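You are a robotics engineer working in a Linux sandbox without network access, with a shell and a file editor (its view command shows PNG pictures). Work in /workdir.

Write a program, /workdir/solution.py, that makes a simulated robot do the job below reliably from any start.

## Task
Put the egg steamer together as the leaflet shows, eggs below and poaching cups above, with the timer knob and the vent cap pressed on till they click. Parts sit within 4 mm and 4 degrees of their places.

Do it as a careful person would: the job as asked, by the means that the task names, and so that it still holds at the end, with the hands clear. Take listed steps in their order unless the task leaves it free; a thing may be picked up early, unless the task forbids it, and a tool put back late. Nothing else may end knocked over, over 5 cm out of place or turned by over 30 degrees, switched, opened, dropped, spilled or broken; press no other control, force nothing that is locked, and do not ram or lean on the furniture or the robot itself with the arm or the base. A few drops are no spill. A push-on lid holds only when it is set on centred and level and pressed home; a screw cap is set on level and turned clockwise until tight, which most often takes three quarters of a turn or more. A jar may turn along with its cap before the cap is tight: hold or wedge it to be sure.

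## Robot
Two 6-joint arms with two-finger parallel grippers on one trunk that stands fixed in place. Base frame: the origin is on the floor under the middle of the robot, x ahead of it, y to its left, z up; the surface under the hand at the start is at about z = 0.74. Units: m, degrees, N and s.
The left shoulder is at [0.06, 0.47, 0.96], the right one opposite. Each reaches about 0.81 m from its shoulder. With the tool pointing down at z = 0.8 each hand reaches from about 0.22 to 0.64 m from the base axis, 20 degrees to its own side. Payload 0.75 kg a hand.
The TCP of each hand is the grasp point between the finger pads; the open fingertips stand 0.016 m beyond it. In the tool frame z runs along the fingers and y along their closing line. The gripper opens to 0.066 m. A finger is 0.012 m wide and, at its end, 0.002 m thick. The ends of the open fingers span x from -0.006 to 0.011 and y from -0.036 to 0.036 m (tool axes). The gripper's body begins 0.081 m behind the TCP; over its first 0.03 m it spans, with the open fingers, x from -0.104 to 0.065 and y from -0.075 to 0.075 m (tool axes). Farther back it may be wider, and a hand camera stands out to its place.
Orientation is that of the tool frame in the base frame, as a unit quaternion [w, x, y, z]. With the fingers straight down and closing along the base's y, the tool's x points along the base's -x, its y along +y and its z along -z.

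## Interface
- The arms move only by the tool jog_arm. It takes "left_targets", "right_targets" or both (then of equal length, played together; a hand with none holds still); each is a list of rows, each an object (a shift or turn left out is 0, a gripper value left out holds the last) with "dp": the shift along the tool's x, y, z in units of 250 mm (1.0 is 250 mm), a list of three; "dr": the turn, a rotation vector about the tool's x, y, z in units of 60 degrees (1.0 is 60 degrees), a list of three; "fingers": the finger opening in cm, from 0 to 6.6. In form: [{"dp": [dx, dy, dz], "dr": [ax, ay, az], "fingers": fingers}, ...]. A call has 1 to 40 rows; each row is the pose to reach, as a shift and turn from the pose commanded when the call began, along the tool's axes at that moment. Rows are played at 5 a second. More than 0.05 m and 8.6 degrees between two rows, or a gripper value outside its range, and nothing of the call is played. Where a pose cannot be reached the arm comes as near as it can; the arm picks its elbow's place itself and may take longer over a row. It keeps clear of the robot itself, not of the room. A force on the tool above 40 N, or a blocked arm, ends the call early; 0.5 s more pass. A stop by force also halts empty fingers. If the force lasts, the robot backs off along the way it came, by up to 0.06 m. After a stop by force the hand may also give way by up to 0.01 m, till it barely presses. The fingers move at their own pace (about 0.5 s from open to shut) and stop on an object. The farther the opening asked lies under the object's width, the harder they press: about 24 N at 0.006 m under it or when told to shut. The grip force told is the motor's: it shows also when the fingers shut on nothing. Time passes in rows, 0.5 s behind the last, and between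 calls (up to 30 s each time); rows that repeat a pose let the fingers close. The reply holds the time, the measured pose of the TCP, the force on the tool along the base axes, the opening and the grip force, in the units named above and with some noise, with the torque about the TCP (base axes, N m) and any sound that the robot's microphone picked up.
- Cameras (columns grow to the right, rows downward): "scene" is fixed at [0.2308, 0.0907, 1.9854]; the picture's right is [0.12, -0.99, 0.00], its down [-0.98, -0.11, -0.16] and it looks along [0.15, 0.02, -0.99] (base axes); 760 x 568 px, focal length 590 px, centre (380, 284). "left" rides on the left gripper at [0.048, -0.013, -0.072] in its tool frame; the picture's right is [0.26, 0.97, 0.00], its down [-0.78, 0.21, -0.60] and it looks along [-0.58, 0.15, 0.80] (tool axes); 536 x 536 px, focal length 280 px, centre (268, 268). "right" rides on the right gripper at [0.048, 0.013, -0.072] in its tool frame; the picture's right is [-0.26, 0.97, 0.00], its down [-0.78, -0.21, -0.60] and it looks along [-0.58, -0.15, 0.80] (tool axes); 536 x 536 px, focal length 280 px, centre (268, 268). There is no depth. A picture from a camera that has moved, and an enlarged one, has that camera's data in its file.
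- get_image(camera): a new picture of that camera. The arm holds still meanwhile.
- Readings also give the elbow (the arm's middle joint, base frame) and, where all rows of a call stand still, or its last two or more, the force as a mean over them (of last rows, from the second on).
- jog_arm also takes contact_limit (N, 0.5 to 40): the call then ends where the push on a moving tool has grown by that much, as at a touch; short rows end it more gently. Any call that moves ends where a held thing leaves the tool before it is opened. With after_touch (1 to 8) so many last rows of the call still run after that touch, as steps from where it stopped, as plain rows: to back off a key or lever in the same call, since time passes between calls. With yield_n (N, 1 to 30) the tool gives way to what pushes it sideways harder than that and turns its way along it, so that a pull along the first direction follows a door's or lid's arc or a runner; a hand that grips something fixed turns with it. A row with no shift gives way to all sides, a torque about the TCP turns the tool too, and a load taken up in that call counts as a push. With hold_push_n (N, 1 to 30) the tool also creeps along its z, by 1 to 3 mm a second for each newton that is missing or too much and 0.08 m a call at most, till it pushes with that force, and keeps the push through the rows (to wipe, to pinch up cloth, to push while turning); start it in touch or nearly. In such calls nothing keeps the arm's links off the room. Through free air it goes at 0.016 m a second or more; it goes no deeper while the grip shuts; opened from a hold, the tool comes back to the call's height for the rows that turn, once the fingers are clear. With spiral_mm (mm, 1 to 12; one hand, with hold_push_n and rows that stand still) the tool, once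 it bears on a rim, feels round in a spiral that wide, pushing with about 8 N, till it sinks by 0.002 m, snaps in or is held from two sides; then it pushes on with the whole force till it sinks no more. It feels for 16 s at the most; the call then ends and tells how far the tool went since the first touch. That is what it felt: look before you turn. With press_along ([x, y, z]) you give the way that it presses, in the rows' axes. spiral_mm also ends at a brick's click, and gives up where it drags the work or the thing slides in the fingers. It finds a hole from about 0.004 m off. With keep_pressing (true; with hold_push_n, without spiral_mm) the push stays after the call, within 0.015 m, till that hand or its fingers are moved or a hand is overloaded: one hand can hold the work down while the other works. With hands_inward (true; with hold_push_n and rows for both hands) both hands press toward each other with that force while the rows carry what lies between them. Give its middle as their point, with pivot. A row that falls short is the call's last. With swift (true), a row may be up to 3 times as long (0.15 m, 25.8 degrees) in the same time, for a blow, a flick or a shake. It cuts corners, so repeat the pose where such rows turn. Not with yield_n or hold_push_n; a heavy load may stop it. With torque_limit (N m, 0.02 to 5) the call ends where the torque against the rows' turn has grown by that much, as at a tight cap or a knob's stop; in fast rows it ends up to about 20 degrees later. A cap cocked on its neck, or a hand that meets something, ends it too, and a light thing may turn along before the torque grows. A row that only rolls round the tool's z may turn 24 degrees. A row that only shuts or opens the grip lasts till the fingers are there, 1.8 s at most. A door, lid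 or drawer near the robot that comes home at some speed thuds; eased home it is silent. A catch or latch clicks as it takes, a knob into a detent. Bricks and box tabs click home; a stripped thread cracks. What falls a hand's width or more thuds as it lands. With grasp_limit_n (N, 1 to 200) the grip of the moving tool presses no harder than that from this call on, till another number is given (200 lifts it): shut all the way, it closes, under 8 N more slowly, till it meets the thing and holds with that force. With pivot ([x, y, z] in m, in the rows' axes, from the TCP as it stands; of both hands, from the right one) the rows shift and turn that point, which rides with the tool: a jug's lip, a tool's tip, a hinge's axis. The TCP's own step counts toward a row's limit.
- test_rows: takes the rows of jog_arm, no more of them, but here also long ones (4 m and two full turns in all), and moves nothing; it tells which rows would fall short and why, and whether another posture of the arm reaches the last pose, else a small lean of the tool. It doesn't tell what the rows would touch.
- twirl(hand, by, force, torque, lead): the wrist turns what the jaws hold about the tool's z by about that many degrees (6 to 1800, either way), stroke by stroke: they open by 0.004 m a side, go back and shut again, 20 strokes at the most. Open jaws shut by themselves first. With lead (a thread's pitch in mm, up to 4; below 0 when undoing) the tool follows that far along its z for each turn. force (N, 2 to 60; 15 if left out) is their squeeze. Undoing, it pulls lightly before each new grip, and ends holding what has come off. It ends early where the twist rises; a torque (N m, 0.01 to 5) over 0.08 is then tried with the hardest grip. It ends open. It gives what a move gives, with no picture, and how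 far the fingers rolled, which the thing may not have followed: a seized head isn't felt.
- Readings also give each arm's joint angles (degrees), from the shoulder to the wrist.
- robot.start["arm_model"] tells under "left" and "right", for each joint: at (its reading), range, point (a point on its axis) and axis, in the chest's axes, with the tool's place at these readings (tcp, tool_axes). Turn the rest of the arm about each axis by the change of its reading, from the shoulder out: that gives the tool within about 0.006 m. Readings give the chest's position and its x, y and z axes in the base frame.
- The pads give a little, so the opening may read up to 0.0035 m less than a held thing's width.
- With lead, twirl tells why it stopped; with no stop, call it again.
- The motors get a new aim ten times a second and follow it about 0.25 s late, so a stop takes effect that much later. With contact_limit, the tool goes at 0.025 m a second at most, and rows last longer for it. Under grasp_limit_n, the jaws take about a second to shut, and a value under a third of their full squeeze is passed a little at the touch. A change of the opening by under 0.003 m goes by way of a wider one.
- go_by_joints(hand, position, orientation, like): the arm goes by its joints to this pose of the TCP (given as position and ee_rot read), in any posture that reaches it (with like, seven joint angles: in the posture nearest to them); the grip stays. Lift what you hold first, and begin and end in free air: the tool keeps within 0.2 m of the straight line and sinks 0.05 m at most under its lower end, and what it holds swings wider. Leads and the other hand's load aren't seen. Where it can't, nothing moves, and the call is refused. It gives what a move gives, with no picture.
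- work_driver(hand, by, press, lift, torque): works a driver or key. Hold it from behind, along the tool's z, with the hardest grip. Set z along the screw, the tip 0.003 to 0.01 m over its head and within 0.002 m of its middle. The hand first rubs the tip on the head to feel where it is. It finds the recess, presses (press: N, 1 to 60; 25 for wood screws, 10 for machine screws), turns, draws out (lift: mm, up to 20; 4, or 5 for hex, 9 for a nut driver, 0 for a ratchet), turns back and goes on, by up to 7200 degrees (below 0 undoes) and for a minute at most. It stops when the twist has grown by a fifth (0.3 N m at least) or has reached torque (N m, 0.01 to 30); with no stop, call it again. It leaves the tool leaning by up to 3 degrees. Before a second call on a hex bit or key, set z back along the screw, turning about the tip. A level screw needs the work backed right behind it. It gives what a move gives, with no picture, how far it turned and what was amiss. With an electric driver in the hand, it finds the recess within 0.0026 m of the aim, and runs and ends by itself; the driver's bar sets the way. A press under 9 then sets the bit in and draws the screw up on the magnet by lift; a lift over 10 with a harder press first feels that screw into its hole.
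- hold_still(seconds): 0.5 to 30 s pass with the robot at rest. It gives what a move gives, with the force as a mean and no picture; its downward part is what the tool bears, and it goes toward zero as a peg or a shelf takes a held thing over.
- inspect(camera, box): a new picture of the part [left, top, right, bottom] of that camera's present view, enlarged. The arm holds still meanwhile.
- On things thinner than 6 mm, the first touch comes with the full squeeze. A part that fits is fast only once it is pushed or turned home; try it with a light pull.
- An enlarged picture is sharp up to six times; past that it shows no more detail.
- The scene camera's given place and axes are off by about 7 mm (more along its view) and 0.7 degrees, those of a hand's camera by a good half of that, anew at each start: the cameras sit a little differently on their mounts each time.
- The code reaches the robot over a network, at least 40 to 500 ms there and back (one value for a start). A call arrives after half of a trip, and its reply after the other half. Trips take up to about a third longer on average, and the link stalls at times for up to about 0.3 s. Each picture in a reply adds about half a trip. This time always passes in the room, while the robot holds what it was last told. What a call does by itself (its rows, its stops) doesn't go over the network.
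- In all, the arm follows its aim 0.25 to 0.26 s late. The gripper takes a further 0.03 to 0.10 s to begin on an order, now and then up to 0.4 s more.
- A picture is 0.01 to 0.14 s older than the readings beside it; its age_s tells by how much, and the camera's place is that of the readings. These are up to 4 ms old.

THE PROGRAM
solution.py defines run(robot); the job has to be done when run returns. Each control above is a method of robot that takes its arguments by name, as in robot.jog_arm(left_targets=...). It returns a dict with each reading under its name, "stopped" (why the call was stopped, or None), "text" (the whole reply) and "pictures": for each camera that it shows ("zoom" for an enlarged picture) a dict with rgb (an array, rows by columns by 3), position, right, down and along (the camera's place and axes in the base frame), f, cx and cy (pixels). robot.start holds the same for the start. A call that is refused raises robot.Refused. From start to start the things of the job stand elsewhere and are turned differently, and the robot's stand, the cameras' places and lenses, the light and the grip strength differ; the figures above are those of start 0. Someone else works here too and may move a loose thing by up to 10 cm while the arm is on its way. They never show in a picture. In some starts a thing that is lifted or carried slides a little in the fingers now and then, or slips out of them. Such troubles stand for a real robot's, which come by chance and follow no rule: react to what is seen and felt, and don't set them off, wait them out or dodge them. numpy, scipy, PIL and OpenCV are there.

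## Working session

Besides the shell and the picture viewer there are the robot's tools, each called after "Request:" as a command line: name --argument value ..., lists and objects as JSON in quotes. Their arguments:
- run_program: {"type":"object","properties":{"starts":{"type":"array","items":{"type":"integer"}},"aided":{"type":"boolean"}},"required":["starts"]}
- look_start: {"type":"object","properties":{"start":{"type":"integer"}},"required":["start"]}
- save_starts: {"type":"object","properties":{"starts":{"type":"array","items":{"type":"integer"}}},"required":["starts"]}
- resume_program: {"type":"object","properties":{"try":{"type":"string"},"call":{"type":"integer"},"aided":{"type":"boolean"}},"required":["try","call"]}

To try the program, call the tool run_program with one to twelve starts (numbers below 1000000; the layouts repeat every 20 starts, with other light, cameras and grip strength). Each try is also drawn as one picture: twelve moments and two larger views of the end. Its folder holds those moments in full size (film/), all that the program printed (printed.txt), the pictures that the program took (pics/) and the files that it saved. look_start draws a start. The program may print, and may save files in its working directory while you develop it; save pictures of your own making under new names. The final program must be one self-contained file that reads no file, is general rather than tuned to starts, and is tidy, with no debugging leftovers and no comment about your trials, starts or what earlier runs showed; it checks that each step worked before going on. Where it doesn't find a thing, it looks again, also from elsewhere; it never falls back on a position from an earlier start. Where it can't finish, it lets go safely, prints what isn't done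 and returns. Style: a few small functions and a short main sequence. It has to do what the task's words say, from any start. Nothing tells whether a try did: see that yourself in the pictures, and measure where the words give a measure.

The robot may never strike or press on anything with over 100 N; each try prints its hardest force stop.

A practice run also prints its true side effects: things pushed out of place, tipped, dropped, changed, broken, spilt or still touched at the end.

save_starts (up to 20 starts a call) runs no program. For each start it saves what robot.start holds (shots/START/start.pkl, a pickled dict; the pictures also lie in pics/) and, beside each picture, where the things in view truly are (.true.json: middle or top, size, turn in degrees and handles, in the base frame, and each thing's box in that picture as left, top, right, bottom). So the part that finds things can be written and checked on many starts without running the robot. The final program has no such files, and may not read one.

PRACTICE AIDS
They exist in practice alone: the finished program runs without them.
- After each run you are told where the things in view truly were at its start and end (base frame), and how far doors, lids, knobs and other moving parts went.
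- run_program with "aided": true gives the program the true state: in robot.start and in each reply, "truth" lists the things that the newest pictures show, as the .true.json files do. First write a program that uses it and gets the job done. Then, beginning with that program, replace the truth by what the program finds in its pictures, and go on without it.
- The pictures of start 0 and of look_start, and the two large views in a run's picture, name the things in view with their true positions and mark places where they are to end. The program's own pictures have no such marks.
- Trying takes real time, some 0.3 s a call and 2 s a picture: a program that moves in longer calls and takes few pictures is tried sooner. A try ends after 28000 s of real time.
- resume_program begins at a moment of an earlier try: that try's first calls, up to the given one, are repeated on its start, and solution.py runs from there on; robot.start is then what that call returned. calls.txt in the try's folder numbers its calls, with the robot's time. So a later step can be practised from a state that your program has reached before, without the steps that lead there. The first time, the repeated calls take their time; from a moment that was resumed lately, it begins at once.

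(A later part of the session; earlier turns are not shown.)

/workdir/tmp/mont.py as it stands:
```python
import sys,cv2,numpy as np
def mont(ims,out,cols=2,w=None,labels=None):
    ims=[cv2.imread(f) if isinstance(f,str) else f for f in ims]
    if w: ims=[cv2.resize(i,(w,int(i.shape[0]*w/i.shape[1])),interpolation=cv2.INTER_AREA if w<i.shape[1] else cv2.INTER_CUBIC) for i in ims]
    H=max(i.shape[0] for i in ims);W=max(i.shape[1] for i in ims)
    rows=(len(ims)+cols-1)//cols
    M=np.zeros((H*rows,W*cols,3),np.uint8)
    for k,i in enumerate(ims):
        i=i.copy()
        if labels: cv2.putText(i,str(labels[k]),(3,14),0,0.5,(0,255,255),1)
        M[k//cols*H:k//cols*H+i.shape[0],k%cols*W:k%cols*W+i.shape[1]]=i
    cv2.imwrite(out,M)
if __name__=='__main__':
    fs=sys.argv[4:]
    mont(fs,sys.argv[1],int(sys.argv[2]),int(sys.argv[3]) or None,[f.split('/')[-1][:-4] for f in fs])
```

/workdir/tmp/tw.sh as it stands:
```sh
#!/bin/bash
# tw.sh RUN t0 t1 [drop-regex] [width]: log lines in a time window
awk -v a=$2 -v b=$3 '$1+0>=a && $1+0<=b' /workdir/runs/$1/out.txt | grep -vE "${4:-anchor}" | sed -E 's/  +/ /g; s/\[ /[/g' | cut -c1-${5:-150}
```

```bash
cd /workdir; for n in 41 42 43 46 50 51 52 53 55 56 57 59; do echo "== $n"; grep -E "PRINT" runs/022_start$n/out.txt | sed -E 's/  +/ /g' | cut -c1-130; done
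```

```text
== 41
1000.6 PRINT Setback: a pose is out of reach
2619.2 PRINT The steamer is assembled.
== 42
1371.3 PRINT The steamer is assembled.
== 43
1637.5 PRINT Setback: a pose is out of reach
1675.3 PRINT The steamer is assembled.
== 46
1505.2 PRINT Setback: a pose is out of reach
1611.6 PRINT The steamer is assembled.
== 50
1321.7 PRINT The steamer is assembled.
== 51
 923.7 PRINT forced test
1436.4 PRINT Setback: stopped in row 8 (right hand): the held thing left the tool; the commanded pose is now the measured one
1446.7 PRINT Setback: the egg is out of reach
1478.5 PRINT Setback: the egg is out of reach
1530.3 PRINT Setback: the egg is out of reach
1580.4 PRINT Not done: egg, ring, tier, cup, lid, cap.
== 52
1549.9 PRINT Setback: a pose is out of reach
1947.6 PRINT The steamer is assembled.
== 53
 505.6 PRINT Setback: stopped in row 6 (left hand): the held thing left the tool; the commanded pose is now the measured one
 540.6 PRINT Setback: stopped in row 9 (left hand): the held thing left the tool; the commanded pose is now the measured one
1746.9 PRINT Setback: the cup is not where it was
1764.9 PRINT Setback: the cup is not where it was
1782.8 PRINT Setback: the cup is not where it was
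1800.9 PRINT Setback: the cup is not where it was
1818.8 PRINT Setback: the cup is not where it was
1836.0 PRINT Setback: the cup is not where it was
1854.2 PRINT Setback: the cup is not where it was
1872.1 PRINT Setback: the cup is not where it was
1889.7 PRINT Setback: the cup is not where it was
1907.1 PRINT Setback: the cup is not where it was
1924.6 PRINT Setback: the cup is not where it was
1942.5 PRINT Setback: the cup is not where it was
1960.2 PRINT Setback: the cup is not where it was
1978.1 PRINT Setback: the cup is not where it was
1986.1 PRINT Setback: the cup does not come to sit right
2012.2 PRINT Setback: the cup is not where it was
2029.9 PRINT Setback: the cup is not where it was
2047.8 PRINT Setback: the cup is not where it was
2066.2 PRINT Setback: the cup is not where it was
2084.1 PRINT Setback: the cup is not where it was
2101.7 PRINT Setback: the cup is not where it was
2119.5 PRINT Setback: the cup is not where it was
2137.2 PRINT Setback: the cup is not where it was
2154.6 PRINT Setback: the cup is not where it was
2172.0 PRINT Setback: the cup is not where it was
2189.2 PRINT Setback: the cup is not where it was
2206.7 PRINT Setback: the cup is not where it was
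2224.1 PRINT Setback: the cup is not where it was
2241.5 PRINT Setback: the cup is not where it was
2259.0 PRINT Setback: the cup is not where it was
2276.6 PRINT Setback: the cup is not where it was
2294.4 PRINT Setback: the cup is not where it was
2312.1 PRINT Setback: the cup is not where it was
2319.6 PRINT Setback: the cup does not come to sit right
2343.9 PRINT Setback: the cup is not where it was
2363.3 PRINT Setback: the cup is not where it was
2381.5 PRINT Setback: the cup is not where it was
2399.6 PRINT Setback: the cup is not where it was
2417.0 PRINT Setback: the cup is not where it was
2437.3 PRINT Setback: the cup is not where it was
2456.6 PRINT Setback: the cup is not where it was
2476.3 PRINT Setback: the cup is not where it was
2494.8 PRINT Setback: the cup is not where it was
2512.6 PRINT Setback: the cup is not where it was
2530.2 PRINT Setback: the cup is not where it was
2550.2 PRINT Setback: the cup is not where it was
2569.9 PRINT Setback: the cup is not where it was
2588.8 PRINT Setback: the cup is not where it was
2606.8 PRINT Setback: the cup is not where it was
2624.7 PRINT Setback: the cup is not where it was
2644.0 PRINT Setback: the cup is not where it was
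2663.5 PRINT Setback: the cup is not where it was
2671.3 PRINT Setback: the cup does not come to sit right
2675.0 PRINT Not done: cup, lid, cap.
== 55
1823.3 PRINT Setback: the cup does not line up
2215.7 PRINT The steamer is assembled.
== 56
 605.0 PRINT Setback: the hand does not settle
 946.4 PRINT forced test
1699.8 PRINT Setback: a pose is out of reach
1710.7 PRINT forced test
2219.5 PRINT Setback: the cap is not where it was
2266.6 PRINT Setback: the cap is not where it was
2315.3 PRINT Setback: the cap is not where it was
2510.9 PRINT Setback: the cap does not come to sit right
2658.5 PRINT Setback: the cap is not where it was
2707.1 PRINT Setback: the cap is not where it was
2755.6 PRINT Setback: the cap is not where it was
2803.9 PRINT Setback: the cap is not where it was
2852.3 PRINT Setback: the cap is not where it was
3115.7 PRINT Setback: the cap does not come to sit right
3157.1 PRINT forced test
3229.1 PRINT The steamer is assembled.
== 57
1344.1 PRINT forced test
1781.8 PRINT Setback: a pose is out of reach
1986.0 PRINT forced test
2110.1 PRINT Setback: a pose is out of reach
2256.6 PRINT forced test
2328.3 PRINT Setback: a pose is out of reach
2345.6 PRINT The steamer is assembled.
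== 59
1814.5 PRINT Setback: the fingers missed the cap
1901.3 PRINT The steamer is assembled.
```

```bash
cd /workdir
cat dev/z_debug.py; tmp/tw.sh 022_start53 1700 1790 anchor 190
```

```text
# ================================================================ development only
import pickle,time,traceback,builtins,copy
np.set_printoptions(precision=1,suppress=True,linewidth=200)
OUT=open('out.txt','w');DBG=dict(t=0,n=0,truth=None,bench=None,k=0,pic=0)
def say(*a): builtins.print('%6.1f'%DBG['t'],*a,file=OUT,flush=True)
def print(*a):
    say('PRINT',*a)
    if not str(a[0]).startswith('Setback'): builtins.print(*a)
KIND={'steamer base':'base','egg rack':'rack','brown egg':'egg','steam ring':'ring','poaching tier':'tier','poaching cup':'cup','domed lid':'lid','water beaker':'beaker','vent cap':'cap'}
class Spy:
    def __init__(s,r): s.r=r;s.start=r.start;s.Refused=r.Refused
    def __getattr__(s,name):
        def f(**k):
            r=getattr(s.r,name)(**k);DBG['n']+=1;DBG['t']=r.get('time',DBG['t'])
            if r.get('pictures'):
                DBG['pic']+=1
                if k.get('camera')=='scene' and r.get('truth'): DBG['truth']=r['truth']
            extra=[l for l in r['text'].split('\n') if l and not l.startswith(('time','left_','right_','chest')) and 'joints allow a turn' not in l]
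            if name not in('inspect','get_image') and (extra or r['stopped']): say('   TEXT',DBG['n'],name,extra,r['stopped'])
            return r
        return f
def true_base():
    t=[t for t in DBG['truth'] or [] if 'base' in t['name']]
    if t: DBG['tb']=shift(t[0]['centre'][0]*1000,t[0]['centre'][1]*1000,740)@rot_z(t[0]['yaw'])@shift(-35.5,0,0)
    return DBG.get('tb')
def versus(kind,pose):
    T=[t for t in DBG['truth'] or [] if KIND.get(t['name'])==kind];tb=true_base()
    if not T or tb is None: return ''
    c=apply(tb@inv(DBG['bench'].base.pose)@pose,SHAPES[kind].centre);t=min(T,key=lambda t:norm(np.array(t['centre'])*1000-c))
    return 'err %s tilt %.1f/%s'%(c-np.array(t['centre'])*1000,tilt(pose),t.get('tilt'))
def snap(tag,views,thing,pose=None):
    pose=thing.pose if pose is None else pose;ims=[];DBG['k']+=1;b=DBG['bench']
    for v in views:
        im=np.uint8(np.clip(v.rgb-8,0,255))[:,:,::-1].copy()
        for t,P,col in [(b.base,b.base.pose,(255,200,0)),(thing,pose,(0,255,0))]:
            for p in v.project(apply(P,v.visible(t.shape,P,without(b.things,t))[:,:3])): cv2.circle(im,tuple(map(int,p*16)),14,col,-1,cv2.LINE_AA,4)
        s=480/max(im.shape);im=cv2.resize(im,None,fx=s,fy=s,interpolation=cv2.INTER_AREA);o=np.zeros((480,480,3),np.uint8);o[:im.shape[0],:im.shape[1]]=im[:480,:480];ims.append(o)
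    if ims: cv2.imwrite('d%03d_%s_%s.jpg'%(DBG['k'],tag,thing.kind),np.hstack(ims))
    return 'd%03d'%DBG['k']
def state():
    b=DBG['bench'];return dict(things=[(t.kind,t.pose,bool(t.seated)) for t in b.things],q=[a.joints for a in b.arms],errors=[a.errors for a in b.arms],opening=[a.opening for a in b.arms],scene=b.eyes.scene,truth=DBG['truth'],call=DBG['n'],t=DBG['t'],tried=list(b.tried),
        load=[(b.things.index(a.load),a.grasp) if a.load else None for a in b.arms])
LOG=open('log.pkl','wb')
def log(**k): pickle.dump(k,LOG);LOG.flush()
def hook(owner,name):
    def deco(f):
        old=owner[name] if isinstance(owner,dict) else getattr(owner,name)
        new=lambda *a,**k:f(old,*a,**k)
        owner.__setitem__(name,new) if isinstance(owner,dict) else setattr(owner,name,new)
    return deco
GL=globals()
@hook(Eyes,'view')
def _(old,s,*a):
    v=old(s,*a)
    if v: v.id=DBG['pic'];log(what='view',id=v.id,camera=v.camera,pose=v.pose,focal=v.focal,centre=v.centre,**state())
    return v
@hook(Fit,'shake')
def _(old,s,*a): DBG['fit']=old(s,*a);return DBG['fit']
@hook(GL,'identify')
def _(old,kind,spot,views,things):
    f=old(kind,spot,views,things)
    if kind not in FURNITURE: say('  identify',kind,f.middle,'%.2f'%f.score,(100*f.scores).round(),versus(kind,f.pose),[v.id for v in views],snap('id',views,Thing(kind,f.pose)) if DBG.get('begun') or f.score<LEAST_SCORE[kind]*1.2 else '')
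    return f
@hook(Bench,'refit')
def _(old,s,thing,views,*a):
    p=thing.pose;r=old(s,thing,views,*a);f=DBG['fit']
    say('  refit',thing.kind,r,'%.2f'%f.score,(100*f.scores).round(),'moved',f.departure(),versus(thing.kind,f.pose) if len(views)>1 else '',[v.id for v in views],snap('refit',views,thing,f.pose));return r
@hook(Bench,'steamer_views')
def _(old,s,support,*a):
    p,p2=s.base.pose,inv(s.base.pose)@support.pose;V=old(s,support,*a)
    say('  anchor base',to_twist(inv(p)@s.base.pose)[[0,1,5]],support.kind,to_twist(inv(s.base.pose)@support.pose)[[0,1,5]],'drift',*[s.eyes.place(v.camera)[:3,3]-v.pose[:3,3] for v in V]);return V
@hook(Arm,'land')
def _(old,s,pose,point,*a,**k):
    n=DBG['n']
    try: old(s,pose,point,*a,**k)
    finally: say('  land',DBG['n']-n,'miss',apply(s.tool(),point)-apply(pose,point),'q',s.joints.round())
@hook(Arm,'sink_to')
def _(old,s,pose): old(s,pose);say('  sunk',(s.tool()-pose)[:3,3],'F',s.reply[s.side+'_contact_force'])
@hook(Arm,'touch_down')
def _(old,s,pose): old(s,pose);say('  down',(s.tool()-pose)[:3,3],to_twist(s.tool()@inv(pose))[3:])
@hook(Arm,'give')
def _(old,s,f,p): g=old(s,f,p);say('  give',g,'tip',apply(s.tool(),p),'F',s.reply[s.side+'_contact_force']);return g
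@hook(Arm,'grip')
def _(old,s,o,**k): old(s,o,**k);say('  grip',o,'->%.1f'%s.opening,s.reply[s.side+'_finger_force'])
@hook(GL,'aim')
def _(old,b,arm,stop): g=old(b,arm,stop);say('  aim miss',(arm.load.pose-g)[:3,3],to_twist(arm.load.pose@inv(g))[3:]);return g
@hook(GL,'withdraw')
def _(old,arm): say('  withdraw from',arm.tool()[:3,3],'F',arm.reply[arm.side+'_contact_force']);old(arm)
@hook(GL,'pick')
def _(old,b,thing,leg):
    DBG['begun']=1;log(what='pick',**state());say('PICK',thing.kind,leg.arm.side,thing.middle.round(),'tilt %.0f lean %.0f'%(tilt(thing.pose),180-tilt(leg.first)),'call',DBG['n'],'cpu %.0f'%time.process_time());old(b,thing,leg)
@hook(GL,'place')
def _(old,b,leg):
    say('PLACE',leg.arm.load.kind,'seat' if leg.stop.support else 'rest',leg.stop.pose[:3,3].round(),'tilt %.0f lean %.0f'%(tilt(leg.stop.pose),180-tilt(leg.last)),'call',DBG['n']);old(b,leg)
@hook(GL,'check_seats')
def _(old,b,kind):
    DBG['mis']=[];r=old(b,kind)
    if DBG['mis']: say('CHECK',kind,r,np.array(DBG['mis'][len(SEATS[kind][1])::len(SEATS[kind][1])+1]))
    return r
@hook(GL,'misfit')
def _(old,t,seat):
    m=old(t,seat);DBG['mis'].append(m)
    if len(DBG['mis'])%(len(SEATS[t.kind][1])+1)==0: say('  misfit',to_twist(inv(seat.pose)@t.pose)[:3],'tilt %.1f'%tilt(inv(seat.pose)@t.pose))
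    return m
@hook(GL,'slide')
def _(old,b,t,g): log(what='pick',**state());say('SLIDE',t.kind,off_axis(t,b.base),'%.1f'%turn_error(t,b.base.pose),'by',(g-t.pose)[:2,3],'call',DBG['n']);old(b,t,g)
@hook(Arm,'shove')
def _(old,s,pose):
    n=DBG['n'];a=s.tool();old(s,pose);say('  shove',DBG['n']-n,(a-pose)[:3,3],to_twist(a@inv(pose))[3:],'->',(s.tool()-pose)[:3,3],to_twist(s.tool()@inv(pose))[3:],'F',s.reply[s.side+'_contact_force'])
@hook(GL,'assemble')
def _(old,b,kind):
    old(b,kind);say('STEP',kind,*['%s %s %.1f'%(t.kind,off_axis(t,b.base)[:2],turn_error(t,b.base.pose)) for t in b.things if t.seated and t.kind in LARGE],'pics',DBG['pic'])
@hook(GL,'calibrate')
def _(old,eyes,arm,*a): old(eyes,arm,*a);say('calibrated',arm.side,arm.errors)
def final_truth(b):
    b.eyes.view('scene');tb=true_base()
    for t in DBG['truth'] or []:
        if t['name'] in KIND: say('TRUE',KIND[t['name']],apply(inv(tb),np.array(t['centre'])*1000)-SHAPES[KIND[t['name']]].centre*[0,0,1],'tilt',t.get('tilt'),'yaw',round(t['yaw']-heading(tb[:3,0])))
@hook(Bench,'__init__')
def _(old,s,r): DBG['bench']=s;old(s,r)
@hook(GL,'run')
def _(old,robot):
    log(what='start',start={k:v for k,v in robot.start.items()})
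    try: old(Spy(robot));final_truth(DBG['bench'])
    except Exception: say(traceback.format_exc());builtins.print(traceback.format_exc()[-300:])
    say('END cpu',time.process_time())
1702.8 land 2 miss [-0.3 0.1 -0.2] q [-28. 11. 140. -5. 32. -20.]
1704.1 sunk [-0.5 0.4 0.3] F [1.0, -1.4, 2.7]
1705.5 grip 0 ->46.6 33.2
1707.4 PLACE cup rest [374. 440. 769.] tilt 81 lean 9 call 867
1717.7 refit cup True 0.55 [55. 0. 55.] moved [0.1 -0.7 -1.6 0.2 0.1 -0.4] err [0.6 0.5 -0.4] tilt 81.3/81 [398, 399, 400] d136
1717.7 aim miss [-0.7 -0.5 15.9] [0.2 0.1 -0.4]
1721.2 land 1 miss [-0. -0.7 0.1] q [-4. 16. 129. -14. 28. -127.]
1721.2 refit cup True 0.52 [53. 0. 51.] moved [-0.2 0. -0. 0. 0. -0.1] err [-0.1 0.2 -0.2] tilt 81.0/81 [401, 402, 403] d137
1721.2 aim miss [-0.4 -0.9 6.1] [0. 0. -0.1]
1724.0 sunk [-1.1 -0.7 -0. ] F [0.5, 0.5, 2.0]
1725.1 sunk [-1.1 -0.5 0.3] F [1.3, -1.1, 2.5]
1725.1 down [-1.1 -0.5 -0.5] [0. -0. -0.2]
1726.5 grip 65 ->65.5 0.1
1736.7 identify cup [385.1 426.1 774.7] 0.43 [18. 51. 68.] err [-0. -4.6 2.9] tilt 104.9/81 [405, 406, 407] d138
1736.7 refit cup True 0.51 [56. 54. 38.] moved [-0. -0. -0. -0. -0.1 -0. ] err [0.4 0.4 0.5] tilt 0.8/0 [408, 409, 410] d139
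1736.7 misfit [0.4 -0. 0.6] tilt 0.8
1736.7 refit cup True 0.48 [53. 44. 47.] moved [0. -0.1 0. -0.1 -0. 0. ] err [-0. 0.9 0.6] tilt 1.2/0 [408, 409, 410] d140
1736.7 misfit [-0.9 -0.7 0.7] tilt 1.2
1736.7 refit cup True 0.56 [56. 54. 56.] moved [0. -0.1 0. -0. -0. -0. ] err [-0.1 0.3 0.8] tilt 0.6/0 [408, 409, 410] d141
1736.7 misfit [1.1 -1. 0.8] tilt 0.6
1736.7 CHECK cup True [0.9 1.2 1.9]
1736.7 PICK cup left [385. 426. 775.] tilt 105 lean 42 call 888 cpu 330
1746.9 refit cup False 0.21 [21.] moved [-4.7 0.5 -2.4 -1.3 0.9 -2.3] [411] d142
1746.9 PRINT Setback: the cup is not where it was
1746.9 withdraw from [410.8 444.1 829.1] F [-5.5, 1.1, 2.2]
1754.5 identify cup [385.3 426.4 773. ] 0.44 [21. 0. 71.] err [0.2 -4.2 1.4] tilt 105.1/81 [413, 414, 415] d143
1754.5 refit cup True 0.52 [57. 54. 39.] moved [0. 0. 0. 0. 0.1 -0. ] err [0.4 0.4 0.6] tilt 1.0/0 [416, 417, 418] d144
1754.5 misfit [0.4 -0. 0.6] tilt 0.9
1754.5 refit cup True 0.49 [53. 45. 47.] moved [-0. 0. -0. 0. -0. -0.] err [-0.1 0.9 0.6] tilt 1.2/0 [416, 417, 418] d145
1754.5 misfit [-0.9 -0.6 0.7] tilt 1.2
1754.5 refit cup True 0.55 [57. 54. 55.] moved [-0. 0.1 -0. 0. 0. -0. ] err [-0.1 0.4 0.8] tilt 0.7/0 [416, 417, 418] d146
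1754.5 misfit [1.1 -1. 0.8] tilt 0.6
1754.5 CHECK cup True [0.9 1.2 1.8]
1754.5 PICK cup left [385. 426. 773.] tilt 105 lean 42 call 901 cpu 336
1764.9 refit cup False 0.15 [15.] moved [0.3 0.2 5.4 -0.5 -0.4 -1.8] [419] d147
1764.9 PRINT Setback: the cup is not where it was
1764.9 withdraw from [410.9 445.7 826.9] F [-5.3, 1.1, 0.7]
1772.5 identify cup [385.3 426.5 772.9] 0.44 [21. 0. 71.] err [0.3 -4.2 1.2] tilt 105.3/81 [421, 422, 423] d148
1772.5 refit cup True 0.52 [57. 56. 39.] moved [0. -0. -0. -0. -0. -0.] err [0.4 0.4 0.5] tilt 0.9/0 [424, 425, 426] d149
1772.5 misfit [0.4 -0. 0.6] tilt 0.9
1772.5 refit cup True 0.48 [53. 43. 47.] moved [0. -0. 0. -0. 0. 0.] err [-0.1 0.9 0.6] tilt 1.2/0 [424, 425, 426] d150
1772.5 misfit [-0.9 -0.7 0.7] tilt 1.2
1772.5 refit cup True 0.56 [57. 54. 55.] moved [0. -0. -0. -0. -0. -0.] err [-0.1 0.4 0.8] tilt 0.7/0 [424, 425, 426] d151
1772.5 misfit [1.1 -1. 0.8] tilt 0.6
1772.5 CHECK cup True [0.9 1.2 1.8]
1772.5 PICK cup left [385. 427. 773.] tilt 105 lean 42 call 914 cpu 341
1782.8 refit cup False 0.14 [14.] moved [-4.8 0.6 -2.1 -0.3 -0.2 -1.3] [427] d152
1782.8 PRINT Setback: the cup is not where it was
1782.8 withdraw from [411.3 445.5 826.8] F [-4.6, -0.2, 1.7]
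```

```bash
cd /workdir; cat dev/h_find.py dev/d_vision.py
```

```text
# ---------------------------------------------------------------- finding the parts

# How each part shows from above: the least and greatest radius of its outline, the circle (radius, height
# over its middle) on which its colour is taken, and that colour against the wood as log R/G, log B/G, log sum.
LOOKS = {
    "base": ((86, 92), (87, 15), (-0.21, 0.23, 0.5)), "rack": ((73, 77), (25, -3), (-0.23, 0.32, -0.6)),
    "tier": ((88, 93), (74, 0), (-0.24, 0.26, 0.65)), "ring": ((80, 87), (84, 0), (-0.16, 0.23, -0.2)),
    "lid": ((82, 92), (62, -10), (-0.23, 0.3, 0.15)), "egg": ((20, 29), (14, 0), (0.13, -0.05, 0.05)),
    "cup": ((17, 27), (9, 0), (0.58, 0.24, -0.65)), "beaker": ((18, 32), (9, 15), (-0.55, 0.56, -0.5)),
    "cap": ((12, 17), (6, 0), (0.67, 0.23, -0.1)), "knob": ((15, 21), (9, 0), (-0.24, 0.35, -0.65)),
}
FURNITURE = {"leaflet": (1, 740), "tray": (1, 400), "board": (2, 490)}  # how many, and about how far ahead
LYING = {"egg": 95, "cup": 81, "beaker": 88, "cap": 90, "knob": 90}  # the tilt of a part on its side
LARGE = ("tier", "base", "rack", "lid", "ring")
WORKTOP = np.stack(np.meshgrid(np.arange(200.0, 800, 2), np.arange(-720.0, 720, 2), [TABLE], indexing="ij"), -1)[:, :, 0]


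def of_kind(things, *kinds):
    return [thing for thing in things if thing.kind in kinds]


def tints(colours):
    return np.log(np.stack([colours[..., 0] / colours[..., 1], colours[..., 2] / colours[..., 1], colours.sum(-1)], -1))


def attitudes(kind):
    """The ways in which a part may rest, as turns about its middle."""
    if kind in FURNITURE:
        return [rot_z(angle) for angle in range(-8, 9, 4)]
    leans = {"egg": (50, 95), "cup": (25, 85, 170), "beaker": (89,), "cap": (30, 90), "knob": (25, 90)}.get(kind, ())
    return ([rot_z(angle) for angle in range(0, SYMMETRY.get(kind, 1), 9 if kind == "base" else 18)]
            + [turn(polar(lean, angle)) for lean in leans for angle in range(0, 360, 60 if 60 < lean < 120 else 90)])


def resting(kind, spot, attitude, things):
    """The pose of a part let down over this spot until it meets the table or a board, if these are near."""
    pose = shift(spot[0], spot[1], TABLE) @ attitude
    if kind in (*FURNITURE, "base"):
        return pose
    pose = pose @ shift(0, 0, -MIDDLE[kind])
    pose[2, 3] += TABLE - apply(pose, SHAPES[kind].skin)[:, 2].min()
    poses = [shift(0, 0, z) @ pose for z in (0, BOARD, 12.5, 22)]
    pose = poses[np.argmax(gaps(poses, SHAPES[kind].skin, of_kind(things, *FURNITURE)).min(1) > -3)]
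    above = spot[2] - apply(pose, UP * MIDDLE[kind])[2]
    return shift(0, 0, above * (above > 20)) @ pose


class Survey:
    """A camera's picture of the table, and the places in it where a part may be."""

    def __init__(self, view):
        self.view = view
        samples = WORKTOP[50:250:4, 135:585:4]
        self.wood = np.median(self.tints(samples)[view.holds(view.project(samples))], axis=0)

    def tints(self, points):
        return tints(self.view.colours(self.view.project(points)))

    def likeness(self, kind, middles):
        """How well the colour at these places suits the part, from 0 to 1."""
        _, (radius, z), tint = LOOKS[kind]
        seen = np.median(self.tints(np.array(middles)[:, None] + circle(radius, 16, z)), axis=1) - self.wood
        spread = np.array([0.06, 0.1, 0.45]) + np.array([0.4, 0.15, 0.9]) * abs(tint[0])
        return 1 / (1 + (((seen - tint) / spread) ** 2).sum(1) ** 2 / 6)

    def roundness(self, kind, plan):
        """For each point of a level plan, how much of an outline of the part's size runs round it."""
        (least, greatest), _, _ = LOOKS[kind]
        picture = cv2.GaussianBlur(self.tints(plan) * np.float32([200, 100, 40]), (0, 0), 0.8)
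        along_x, along_y = np.gradient(picture, axis=(0, 1))
        votes = np.zeros(plan.shape[:2], np.float32)
        for way in np.float32(circle(1, 24)[:12, :2]):
            slope = np.maximum(norm(way[0] * along_x + way[1] * along_y, axis=2)
                               - norm(way[1] * along_x - way[0] * along_y, axis=2), 0)
            for side in (-1, 1):
                steps = {tuple(np.int32(np.round(side * way * r / 2))) for r in range(least, greatest + 1)}
                best = np.max([np.roll(slope, step, (0, 1)) for step in steps], axis=0)
                votes += np.log(0.1 + best ** 2 / (best ** 2 + 10)) / 24
        return np.exp(2 * cv2.GaussianBlur(votes, (0, 0), 1)) * self.view.holds(self.view.project(plan))

    def spots(self, kind):
        """The places where the part may be, the likeliest first."""
        plan = WORKTOP + UP * (MIDDLE[kind] + 5)
        votes = self.roundness(kind, plan + UP * LOOKS[kind][1][1])
        peaks = (votes > 0) & (votes >= cv2.dilate(votes, np.ones((15, 15))))
        return plan[peaks][np.argsort(-votes[peaks] * self.likeness(kind, plan[peaks]))[:60]]

    def candidates(self, kind, things):
        """The likeliest free spots on the table and then, for a small part, those on the large ones."""
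        spots, large = self.spots(kind), of_kind(things, *LARGE)
        free = [spot for spot in spots if vacant(kind, spot, things)]
        yield from free[:2]
        if kind not in LARGE:
            perches = [self.perch(kind, spot, large) for spot in spots[:12] if not vacant(kind, spot, large)]
            yield from [spot for spot in perches if vacant(kind, spot, without(things, *large))][:3]
        yield from free[2:4]

    def perch(self, kind, spot, things):
        """Where the line of sight to a spot comes down on these things."""
        points = spot + np.arange(260, -1, -3)[:, None] * unit(self.view.pose[:3, 3] - spot)
        clear = gaps([shift(point) for point in points], circle(12, 6, -0.8 * MIDDLE[kind]), things).min(1) > 1
        return points[-1 if clear.all() else clear.argmin()]


def vacant(kind, spot, things):
    """Whether a part's middle can be at this spot for the known things."""
    for thing in things:
        apart = norm((spot - thing.middle)[:2])
        if kind == thing.kind and apart < SHAPES[kind].radius:
            return False
        if kind in LOOKS and thing.kind in LOOKS and apart < 0.6 * LOOKS[kind][0][0] + LOOKS[thing.kind][0][0]:
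            return False
    return True


def identify(kind, spot, views, things):
    """The best fit of a thing near a spot, whichever way it rests."""
    def starts(spot):
        spread = [30, 30, 0.1, 0.01, 0.01, 20] if kind in FURNITURE else [20, 20, 6, 20, 20, 20]
        return [Fit(kind, resting(kind, spot, attitude, things), views, spread, things) for attitude in attitudes(kind)]

    fits = starts(spot)
    if kind in FURNITURE:
        return best_of([fit.search(75) for fit in fits])
    if kind in LARGE:
        middle = fits[0].branch(fits[0].pose, rough=True).search(28).middle
        fits = sorted((fit.refine(20, 12, 6) for fit in starts(middle)), key=lambda fit: fit.score)
        return best_of([fit.refine(10, 5, 3, 2) for fit in fits[-3:]]).shake((6, 0, 0), (0, 6, 0))
    fits = sorted((fit.branch(fit.pose, rough=True).refine(36, 20, 10) for fit in fits), key=lambda fit: fit.score)
    best = best_of([fit.branch(fit.pose, rough=False).refine(20, 12, 6, 4, 2) for fit in fits[-3:]])
    if kind == "egg" or tilt(best.pose) > 60:
        best = best.shake((180, 0, 0))
    return best.shake((15, 0, 0), (0, 15, 0)).refine(4, 2)


# ---------------------------------------------------------------- fitting shapes to pictures

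class View:
    """A picture with its camera. blockers are (shape, pose) pairs that may stand in the way."""

    def __init__(self, picture):
        left, _, right = np.linalg.svd(np.c_[picture["right"], picture["down"], picture["along"]])
        self.told = shift(1000 * np.array(picture["position"]))
        self.told[:3, :3] = left @ right
        self.pose = self.told
        self.focal = picture["f"]
        self.centre = np.array([picture["cx"], picture["cy"]]) - 0.5
        self.rgb = cv2.GaussianBlur(np.float32(picture["rgb"]), (0, 0), 0.8) + 8
        self.size = np.array(self.rgb.shape[1::-1])
        self.camera, self.blockers = None, []
        self.slack = np.eye(3) * 1e-4  # covariance of the camera's place

    def project(self, points):
        local = apply(inv(self.pose), points)
        return self.centre + self.focal * local[..., :2] / np.maximum(local[..., 2:], 1)

    def ray(self, pixel):
        return self.pose[:3, :3] @ np.r_[(pixel - self.centre) / self.focal, 1]

    def on_level(self, pixel, z):
        ray = self.ray(pixel)
        return self.pose[:3, 3] + ray * (z - self.pose[2, 3]) / ray[2]

    def scale(self, point):
        """Pixels per mm at a point."""
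        return self.focal / max(apply(inv(self.pose), point)[2], 20)

    def across(self, point):
        """The matrix that keeps what lies across the line of sight to a point."""
        sight = unit(point - self.pose[:3, 3])
        return np.eye(3) - np.outer(sight, sight)

    def holds(self, pixels, border=3):
        return ((pixels > border) & (pixels < self.size - 1 - border)).all(-1)

    def colours(self, pixels):
        pixels = np.float32(pixels)
        return cv2.remap(self.rgb, pixels[..., 0], pixels[..., 1], cv2.INTER_LINEAR,
                         borderMode=cv2.BORDER_REPLICATE)

    def visible(self, shape, pose, others=(), rough=False):
        """The edge rows of a shape that neither it nor the blockers nor these other things hide."""
        eye = apply(inv(pose), self.pose[:3, 3])
        rows = shape.outline(eye, rough)
        rows = rows[self.holds(self.project(apply(pose, rows[:, :3])))]
        rows = rows[~shape.hides(rows[:, :3], eye)]
        for other, place in self.blockers + [(thing.shape, thing.pose) for thing in others]:
            into = inv(place) @ pose
            start, end = apply(into, [shape.centre, eye]) - other.centre
            share = np.clip(start @ (start - end) / norm(start - end) ** 2, 0, 1)
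            if not other.clear and norm(start + share * (end - start)) < shape.radius + other.radius:
                rows = rows[~other.hides(apply(into, rows[:, :3]), apply(into, eye), 1.0)]
        return rows

    def normals(self, rows, pose):
        """Pixels and outward picture normals of edge rows."""
        points = apply(pose, rows[:, :3])
        pixels = self.project(points)
        tangents = unit(self.project(points + 0.05 * rows[:, 3:6] @ pose[:3, :3].T) - pixels)
        outward = self.project(points + 0.05 * rows[:, 6:9] @ pose[:3, :3].T) - pixels
        normals = tangents[:, ::-1] * [1, -1]
        return pixels, normals * np.where((normals * outward).sum(1) < 0, -1, 1)[:, None]

    def match(self, rows, pose, reach):
        """For each edge row: its normal, the offset of the likeliest edge, and that edge's weight."""
        pixels, normals = self.normals(rows, pose)
        stride = max(reach / 10, 1)
        steps = stride * np.arange(-min(reach, 10) - 3, min(reach, 10) + 4)
        probes = pixels[:, None] + normals[:, None] * steps[:, None]
        aside = normals[:, None, ::-1] * [1, -1]
        profile = sum(self.colours(probes + k * aside) for k in (-1.7, 0, 1.7)) / 3
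        root, log = 10 * np.sqrt(profile), np.log(profile)
        slope = norm(root[:, 3:-1] - root[:, 1:-3], axis=2) / np.sqrt(stride)
        strength = edge_strength(slope, log[:, :-4] - log[:, 4:], rows[:, None, 9:12])
        before, here, after = slope[:, :-2], slope[:, 1:-1], slope[:, 2:]
        strength = np.where((here > before) & (here >= after), strength[:, 1:-1], 0)
        offsets = steps[3:-3] + 0.5 * stride * (before - after) / np.minimum(before - 2 * here + after, -1e-6)
        best = np.arange(len(rows)), (strength * np.exp(-(steps[3:-3] / reach) ** 2)).argmax(1)
        return normals, np.clip(offsets[best], -reach - 1, reach + 1), strength[best]

    def jacobian(self, points, normals, pivot):
        """Motion along the normals for a shift and a turn (about pivot) of the points."""
        local = apply(inv(self.pose), points)
        pull = np.c_[normals, -(normals * local[:, :2]).sum(1) / local[:, 2]] * self.focal / local[:, 2:]
        pull = pull @ self.pose[:3, :3].T
        return np.c_[pull, np.radians(np.cross(points - pivot, pull))]


def edge_strength(slope, step, cue):
    agrees = np.where(np.any(cue, axis=-1), np.clip((step * cue).sum(-1), 0, 1), 1)
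    return agrees * slope ** 2 / (slope ** 2 + 16)


def moved(pose, twist, pivot):
    return shift(pivot + twist[:3]) @ turn(twist[3:]) @ shift(-pivot) @ pose


class Fit:
    """Fits a part's edges to views. spread is the prior's sigma: shift along and turn about x, y, z."""

    def __init__(self, kind, pose, views, spread, others=()):
        self.kind, self.shape, self.views, self.others = kind, SHAPES[kind], views, others
        self.pose = self.prior = pose
        self.spread = np.array(spread, float)
        self.rough = False
        self.drifts = np.zeros((len(views), 3))
        self.scores = np.zeros(len(views))
        self.counts = np.zeros(len(views))
        self.drift_weights = np.zeros((len(views), 3, 3))

    @property
    def middle(self):
        return apply(self.pose, [0, 0, MIDDLE[self.kind]])

    @property
    def score(self):
        return np.average(self.scores, weights=self.counts + 1e-6)

    def departure(self):
        before = apply(self.prior, [0, 0, MIDDLE[self.kind]])
        return np.r_[self.middle - before, to_twist(self.pose @ inv(self.prior))[3:]]

    def step(self, outlines, reach):
        """One Gauss-Newton step for the pose and for each view's drift.

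        A drift along the line of sight stands for an error in the part's apparent size.
        """
        firmness = (reach / 2) ** 3 if len(self.views) > 1 else 1e6
        blocks = [np.diag(1 / self.spread ** 2)]
        for view in self.views:
            across, depth_doubt = view.across(self.middle), 0.4 * view.focal / view.scale(self.middle) / self.shape.radius
            blocks.append(firmness * across @ np.linalg.inv(view.slack) @ across
                          + (reach / 2) ** 3 * (np.eye(3) - across) / depth_doubt ** 2)
        normal = block_diag(*blocks)
        pull = -normal @ np.r_[self.departure(), self.drifts.ravel()]
        for i, (view, rows) in enumerate(zip(self.views, outlines)):
            slots = np.r_[0:6, 6 + 3 * i:9 + 3 * i]
            self.counts[i], self.scores[i] = len(rows), 0
            if len(rows) >= 8:
                pose = shift(self.drifts[i]) @ self.pose
                normals, offsets, strength = view.match(rows, pose, reach)
                noise = np.hypot(0.5, 0.1 * view.scale(self.middle))
                self.scores[i] = np.sum(strength * np.exp(-0.5 * (offsets / max(noise, 0.2 * reach)) ** 2)) / (len(rows) + 10)
                weights = strength / (1 + (offsets / max(0.7 * reach - 0.6, 1.5 * noise)) ** 2) ** 2 / noise ** 2
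                rates = view.jacobian(apply(pose, rows[:, :3]), normals, self.middle)
                rates = np.c_[rates, rates[:, :3]]
                normal[np.ix_(slots, slots)] += rates.T @ (rates * weights[:, None])
                pull[slots] += rates.T @ (weights * offsets)
            self.drift_weights[i] = normal[np.ix_(slots[6:], slots[6:])]
        normal[:6, :6] += 0.004 * np.eye(6)
        if self.rough or self.kind not in SYMMETRY:
            normal[3:6, 3:6] += 1e4 * np.outer(self.pose[:3, 2], self.pose[:3, 2])
        change = np.linalg.solve(normal, pull)
        self.pose = moved(self.pose, change[:6], self.middle)
        self.drifts += change[6:].reshape(-1, 3)

    def refine(self, *reaches):
        for reach in reaches:
            outlines = [view.visible(self.shape, self.pose, self.others, self.rough) for view in self.views]
            self.step(outlines, reach)
            self.step(outlines, reach)
        return self

    def branch(self, pose, rough=None):
        other = Fit(self.kind, self.prior, self.views, self.spread, self.others)
        other.pose, other.drifts = pose, self.drifts.copy()
        other.rough = self.rough if rough is None else rough
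        return other

    def slides(self, radius, count):
        """The likeliest shifts across the first view, within radius: (score, pose) pairs."""
        view = self.views[0]
        rows = view.visible(self.shape, self.pose, self.others, self.rough)
        if len(rows) < 8:
            return [(0, self.pose)]
        rows = rows[::len(rows) // 110 + 1]
        pixels, normals = view.normals(rows, self.pose)
        pitch = max(1.5, radius * view.scale(self.middle) / 16)
        axis = pitch * np.arange(-16, 17)
        axis = axis[np.abs(axis) < radius * view.scale(self.middle) + pitch]
        grid = np.stack(np.meshgrid(axis, axis), -1).reshape(-1, 1, 2)
        inner, outer = (view.colours(pixels + grid + s * (0.5 * pitch + 0.7) * normals) for s in (-1, 1))
        slope = 10 * norm(np.sqrt(inner) - np.sqrt(outer), axis=2)
        votes = edge_strength(slope, np.log(inner / outer), rows[:, 9:12]).mean(1).reshape(len(axis), -1)
        votes = np.where(votes >= cv2.dilate(votes, np.ones((3, 3))), votes, 0).ravel()
        centre, found = view.project(self.middle), []
        for best in np.argsort(-votes)[:count]:
            offset = (view.ray(centre + grid[best, 0]) - view.ray(centre)) * view.focal / view.scale(self.middle)
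            ray, weights = unit(view.ray(centre + grid[best, 0])), 1 / self.spread[:3] ** 2
            offset -= ray * ((weights * ray) @ offset) / ((weights * ray) @ ray)
            found.append((votes[best], shift(offset) @ self.pose))
        return found

    def search(self, radius, count=3):
        """The best fit within radius of the present pose."""
        reach = int(np.clip(0.3 * radius * self.views[0].scale(self.middle), 4, 12))
        poses = [self.pose] + [pose for _, pose in self.slides(radius, count)]
        return best_of([self.branch(pose).refine(reach, reach // 2 + 1, 2) for pose in poses]).refine(3, 2)

    def shake(self, *jolts):
        """Leaves a false optimum, if this is one, by trying these turns about the part's own axes."""
        best, pivot = self, UP * MIDDLE[self.kind]
        for _ in range(3):
            tried = best_of([best.branch(best.pose @ moved(np.eye(4), np.r_[0, 0, 0, jolt] * sign, pivot)).refine(12, 6, 4, 2)
                             for jolt in jolts for sign in (-1, 1)])
            if tried.score < best.score + 0.01:
                break
            best = tried
        return best


def best_of(fits):
    return max(fits, key=lambda fit: fit.score)
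```

```bash
cd /workdir; python3 tmp/mont.py tmp/m.png 1 1400 runs/022_start53/d137* runs/022_start53/d138* runs/022_start53/d143* ; python3 tmp/mont.py tmp/m2.png 3 480 runs/022_start53/d142* runs/022_start53/d147* runs/022_start53/d152*; cat tmp/runlog.py
```

```text
from data import *
class Run:
    """log.pkl of a dev run: view(id) rebuilds a View, things(id) the things at that time"""
    def __init__(s,name):
        s.dir='/workdir/runs/'+name;s.L=[]
        with open(s.dir+'/log.pkl','rb') as f:
            try:
                while 1: s.L.append(pickle.load(f))
            except EOFError: pass
        s.start=s.L[0]['start'];s.V={e['id']:e for e in s.L if e['what']=='view'};s.picks=[e for e in s.L if e['what']=='pick']
        s.files=sorted(glob.glob(s.dir+'/pics/*.png'),key=lambda f:int(f.split('/')[-1].split('_')[0]))[3:]
        s.b=Bench(s)
    def state(s,e):
        e=s.V[e] if isinstance(e,int) else e;b=s.b;b.things=[]
        for k,p,seated in e['things']:
            t=Thing(k,NOWHERE if p[2,3]<-900 else p);t.seated=seated;b.things.append(t)
        b.base=of_kind(b.things,'base')[0];b.eyes.scene=e['scene'];b.tried=list(e['tried'])
        for a,q,er,o,l in zip(b.arms,e['q'],e['errors'],e['opening'],e['load']):
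            a.joints,a.errors,a.opening=q,er,o;a.load,a.grasp=(b.things[l[0]],l[1]) if l else (None,None)
        return b
    def view(s,i):
        e=s.V[i];T=e['pose']
        v=View(dict(rgb=cv2.imread(s.files[i-1])[:,:,::-1],position=T[:3,3]/1000,right=T[:3,0],down=T[:3,1],along=T[:3,2],f=e['focal'],cx=e['centre'][0]+.5,cy=e['centre'][1]+.5))
        v.camera=e['camera'];v.slack=np.eye(3)*(0.3 if v.camera=='scene' else 2);v.id=i
        for a in s.b.arms: v.blockers+=[(fingers_shape(round(a.opening)),a.tool())] if a.side==v.camera else a.bodies()
        return v
    def feed(s,ids):
        """bench whose views() returns these pictures"""
        b=s.state(ids[0]);b.views=lambda *a:[s.view(i) for i in ids];return b
def edge_offsets(v,shape,pose,others,reach=6):
    """median outward offset (mm) and mean strength of each edge"""
    out=[]
    for ed in [*shape.edges,*shape.details]:
        sh=Shape(shape.solids,[ed],cuts=shape.cuts,clear=shape.clear);rows=v.visible(sh,pose,others)
        if len(rows)<6: out.append('   -    ');continue
        n,o,w=v.match(rows,pose,reach);k=w>.3
        out.append('%5.1f/%2.0f'%(np.median(o[k])/v.scale(pose[:3,3]) if k.any() else 0,min(99,100*w.mean())))
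    return ' '.join(out)
```

View /workdir/tmp/m.png

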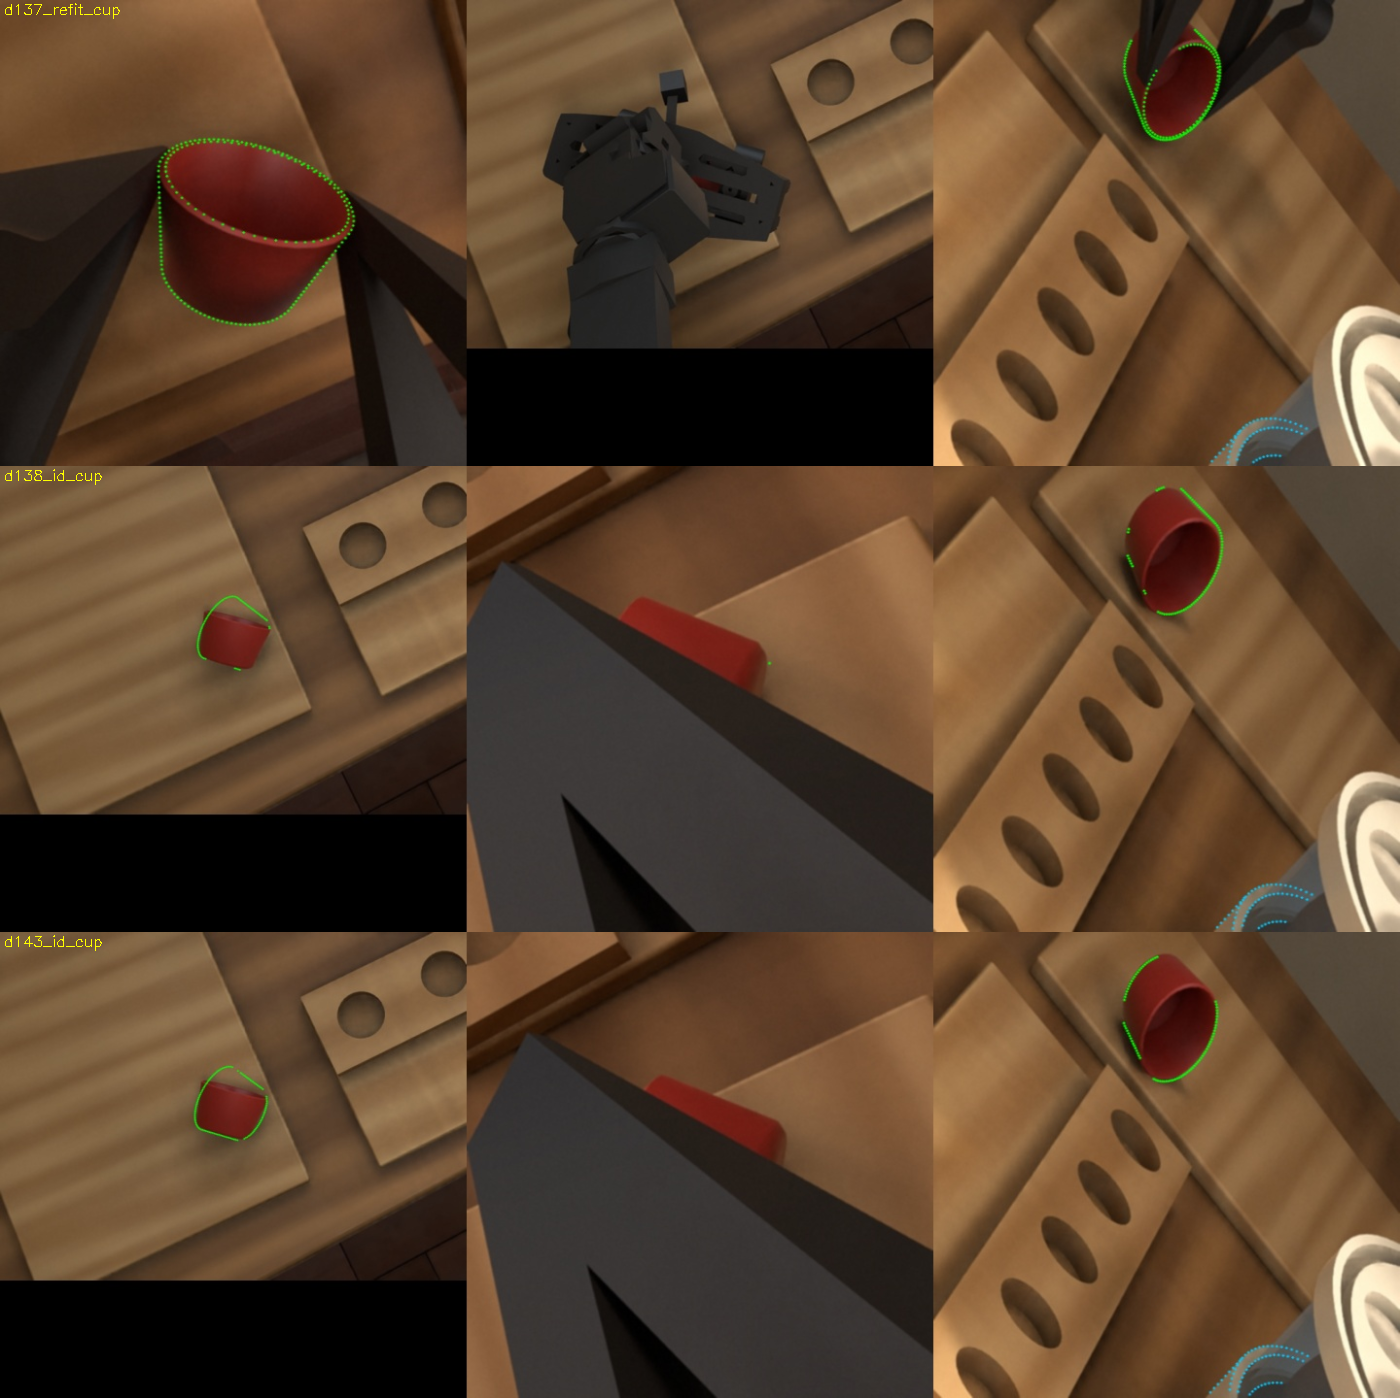

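View /workdir/tmp/m2.png

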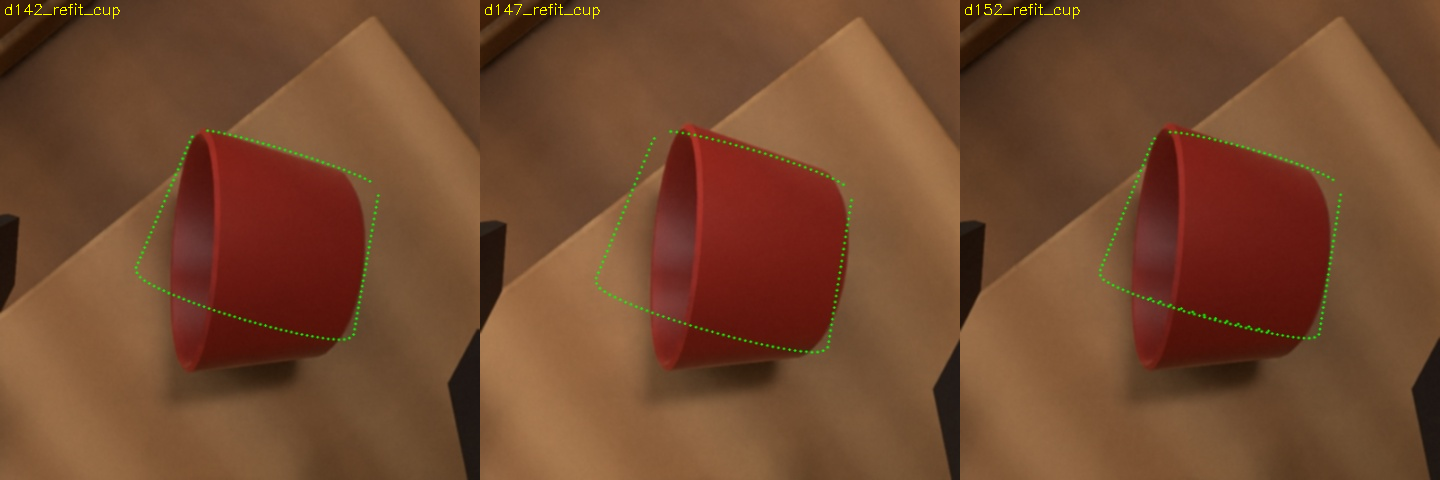

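```bash
cd /workdir; tmp/tw.sh 022_start56 2100 2420 'anchor|land|sunk' 190 | head -90
```

```text
2101.2 grip 47 ->47.4 0.1
2110.2 identify cap [424.3 80.8 758. ] 0.53 [47. 45. 70.] err [0.4 0.6 -0. ] tilt 1.5/0 [483, 484, 485] d202
2110.2 PICK cap left [424. 81. 758.] tilt 2 lean 2 call 1048 cpu 530
2143.2 refit cap True 0.43 [43.] moved [-0.1 -0.2 0.1 0.4 0.7 0. ] [486] d203
2149.9 grip 0 ->26.5 33.0
2151.8 PLACE cap rest [423. 145. 762.] tilt 0 lean 0 call 1054
2166.9 refit cap True 0.64 [60. 52. 70.] moved [2.5 -1.7 -0. -2.3 0.9 0. ] err [-0.2 -0.5 -0.2] tilt 2.5/2 [487, 488, 489] d204
2166.9 aim miss [1.6 -1.8 17.9] [-2.2 1. -0. ]
2170.5 refit cap True 0.58 [50. 39. 67.] moved [0.2 0. 0.2 -0. 1.5 -0. ] err [0.2 0.5 0.3] tilt 1.7/1 [490, 491, 492] d205
2170.5 aim miss [-1.2 -0.5 6.4] [-0. 1.7 0. ]
2174.7 down [-0.3 0.1 -0.8] [0. 1.8 0. ]
2176.0 grip 47 ->47.4 0.0
2186.7 identify cap [421.5 145.1 758.1] 0.61 [66. 47. 71.] err [-0.1 -0.2 0. ] tilt 1.7/0 [494, 495, 496] d206
2186.7 PICK cap left [421. 145. 758.] tilt 2 lean 1 call 1072 cpu 570
2219.5 refit cap False 0.32 [32.] moved [0.1 -0.4 0.8 -0.3 -0.1 -0. ] [497] d207
2219.5 PRINT Setback: the cap is not where it was
2219.5 withdraw from [422.1 143.7 845.6] F [-4.1, 3.6, 0.5]
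2230.5 identify cap [420.9 147.1 757.9] 0.49 [35. 43. 71.] err [-0.7 1.8 -0.2] tilt 2.0/0 [499, 500, 501] d208
2230.5 PICK cap left [421. 147. 758.] tilt 2 lean 1 call 1082 cpu 599
2266.6 refit cap False 0.35 [35.] moved [0.5 -1.6 0.3 0.4 0.9 -0.1] [502] d209
2266.6 PRINT Setback: the cap is not where it was
2266.6 withdraw from [421.8 145.2 845.5] F [-3.8, 4.0, 0.6]
2277.7 identify cap [421.5 145.2 757.7] 0.61 [67. 45. 70.] err [-0.1 -0.1 -0.3] tilt 1.7/0 [504, 505, 506] d210
2277.7 PICK cap left [421. 145. 758.] tilt 2 lean 1 call 1092 cpu 634
2315.3 refit cap False 0.35 [35.] moved [-0.1 0.2 0.1 0.5 0.7 0. ] [507] d211
2315.3 PRINT Setback: the cap is not where it was
2315.3 withdraw from [423.4 143.3 845.7] F [-4.2, 3.1, 1.3]
2326.0 identify cap [420.7 145.9 757.8] 0.48 [34. 44. 69.] err [-0.8 0.6 -0.3] tilt 1.5/0 [509, 510, 511] d212
2326.0 PICK cap left [421. 146. 758.] tilt 2 lean 2 call 1102 cpu 667
2363.8 refit cap True 0.37 [37.] moved [0.6 -0.4 0.2 -0.1 0.5 0. ] [512] d213
2370.4 grip 0 ->26.0 32.9
2372.3 PLACE cap rest [423. 145. 762.] tilt 0 lean 0 call 1108
2393.9 refit cap True 0.65 [61. 40. 73.] moved [-0.9 1.8 0.3 0.7 -0.4 0. ] err [0.3 -0.3 -0.2] tilt 0.8/0 [513, 514, 515] d214
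2393.9 aim miss [-0.4 3.5 18.9] [0.6 -0.6 -0. ]
2397.3 refit cap True 0.65 [61. 43. 72.] moved [-0. 0.1 0.1 0.7 0.4 -0. ] err [-0.1 0.3 0.1] tilt 0.9/1 [516, 517, 518] d215
2397.3 aim miss [-1. 0.1 6.2] [0.7 0.5 0. ]
2401.1 down [-0.5 0.1 -0.7] [0.8 0.5 0. ]
2402.4 grip 47 ->47.1 0.0
2410.5 identify cap [421.9 146.2 757.8] 0.55 [48. 48. 70.] err [0.4 -0.1 -0.3] tilt 2.7/0 [520, 521, 522] d216
2410.5 PICK cap left [422. 146. 758.] tilt 3 lean 0 call 1126 cpu 717
```

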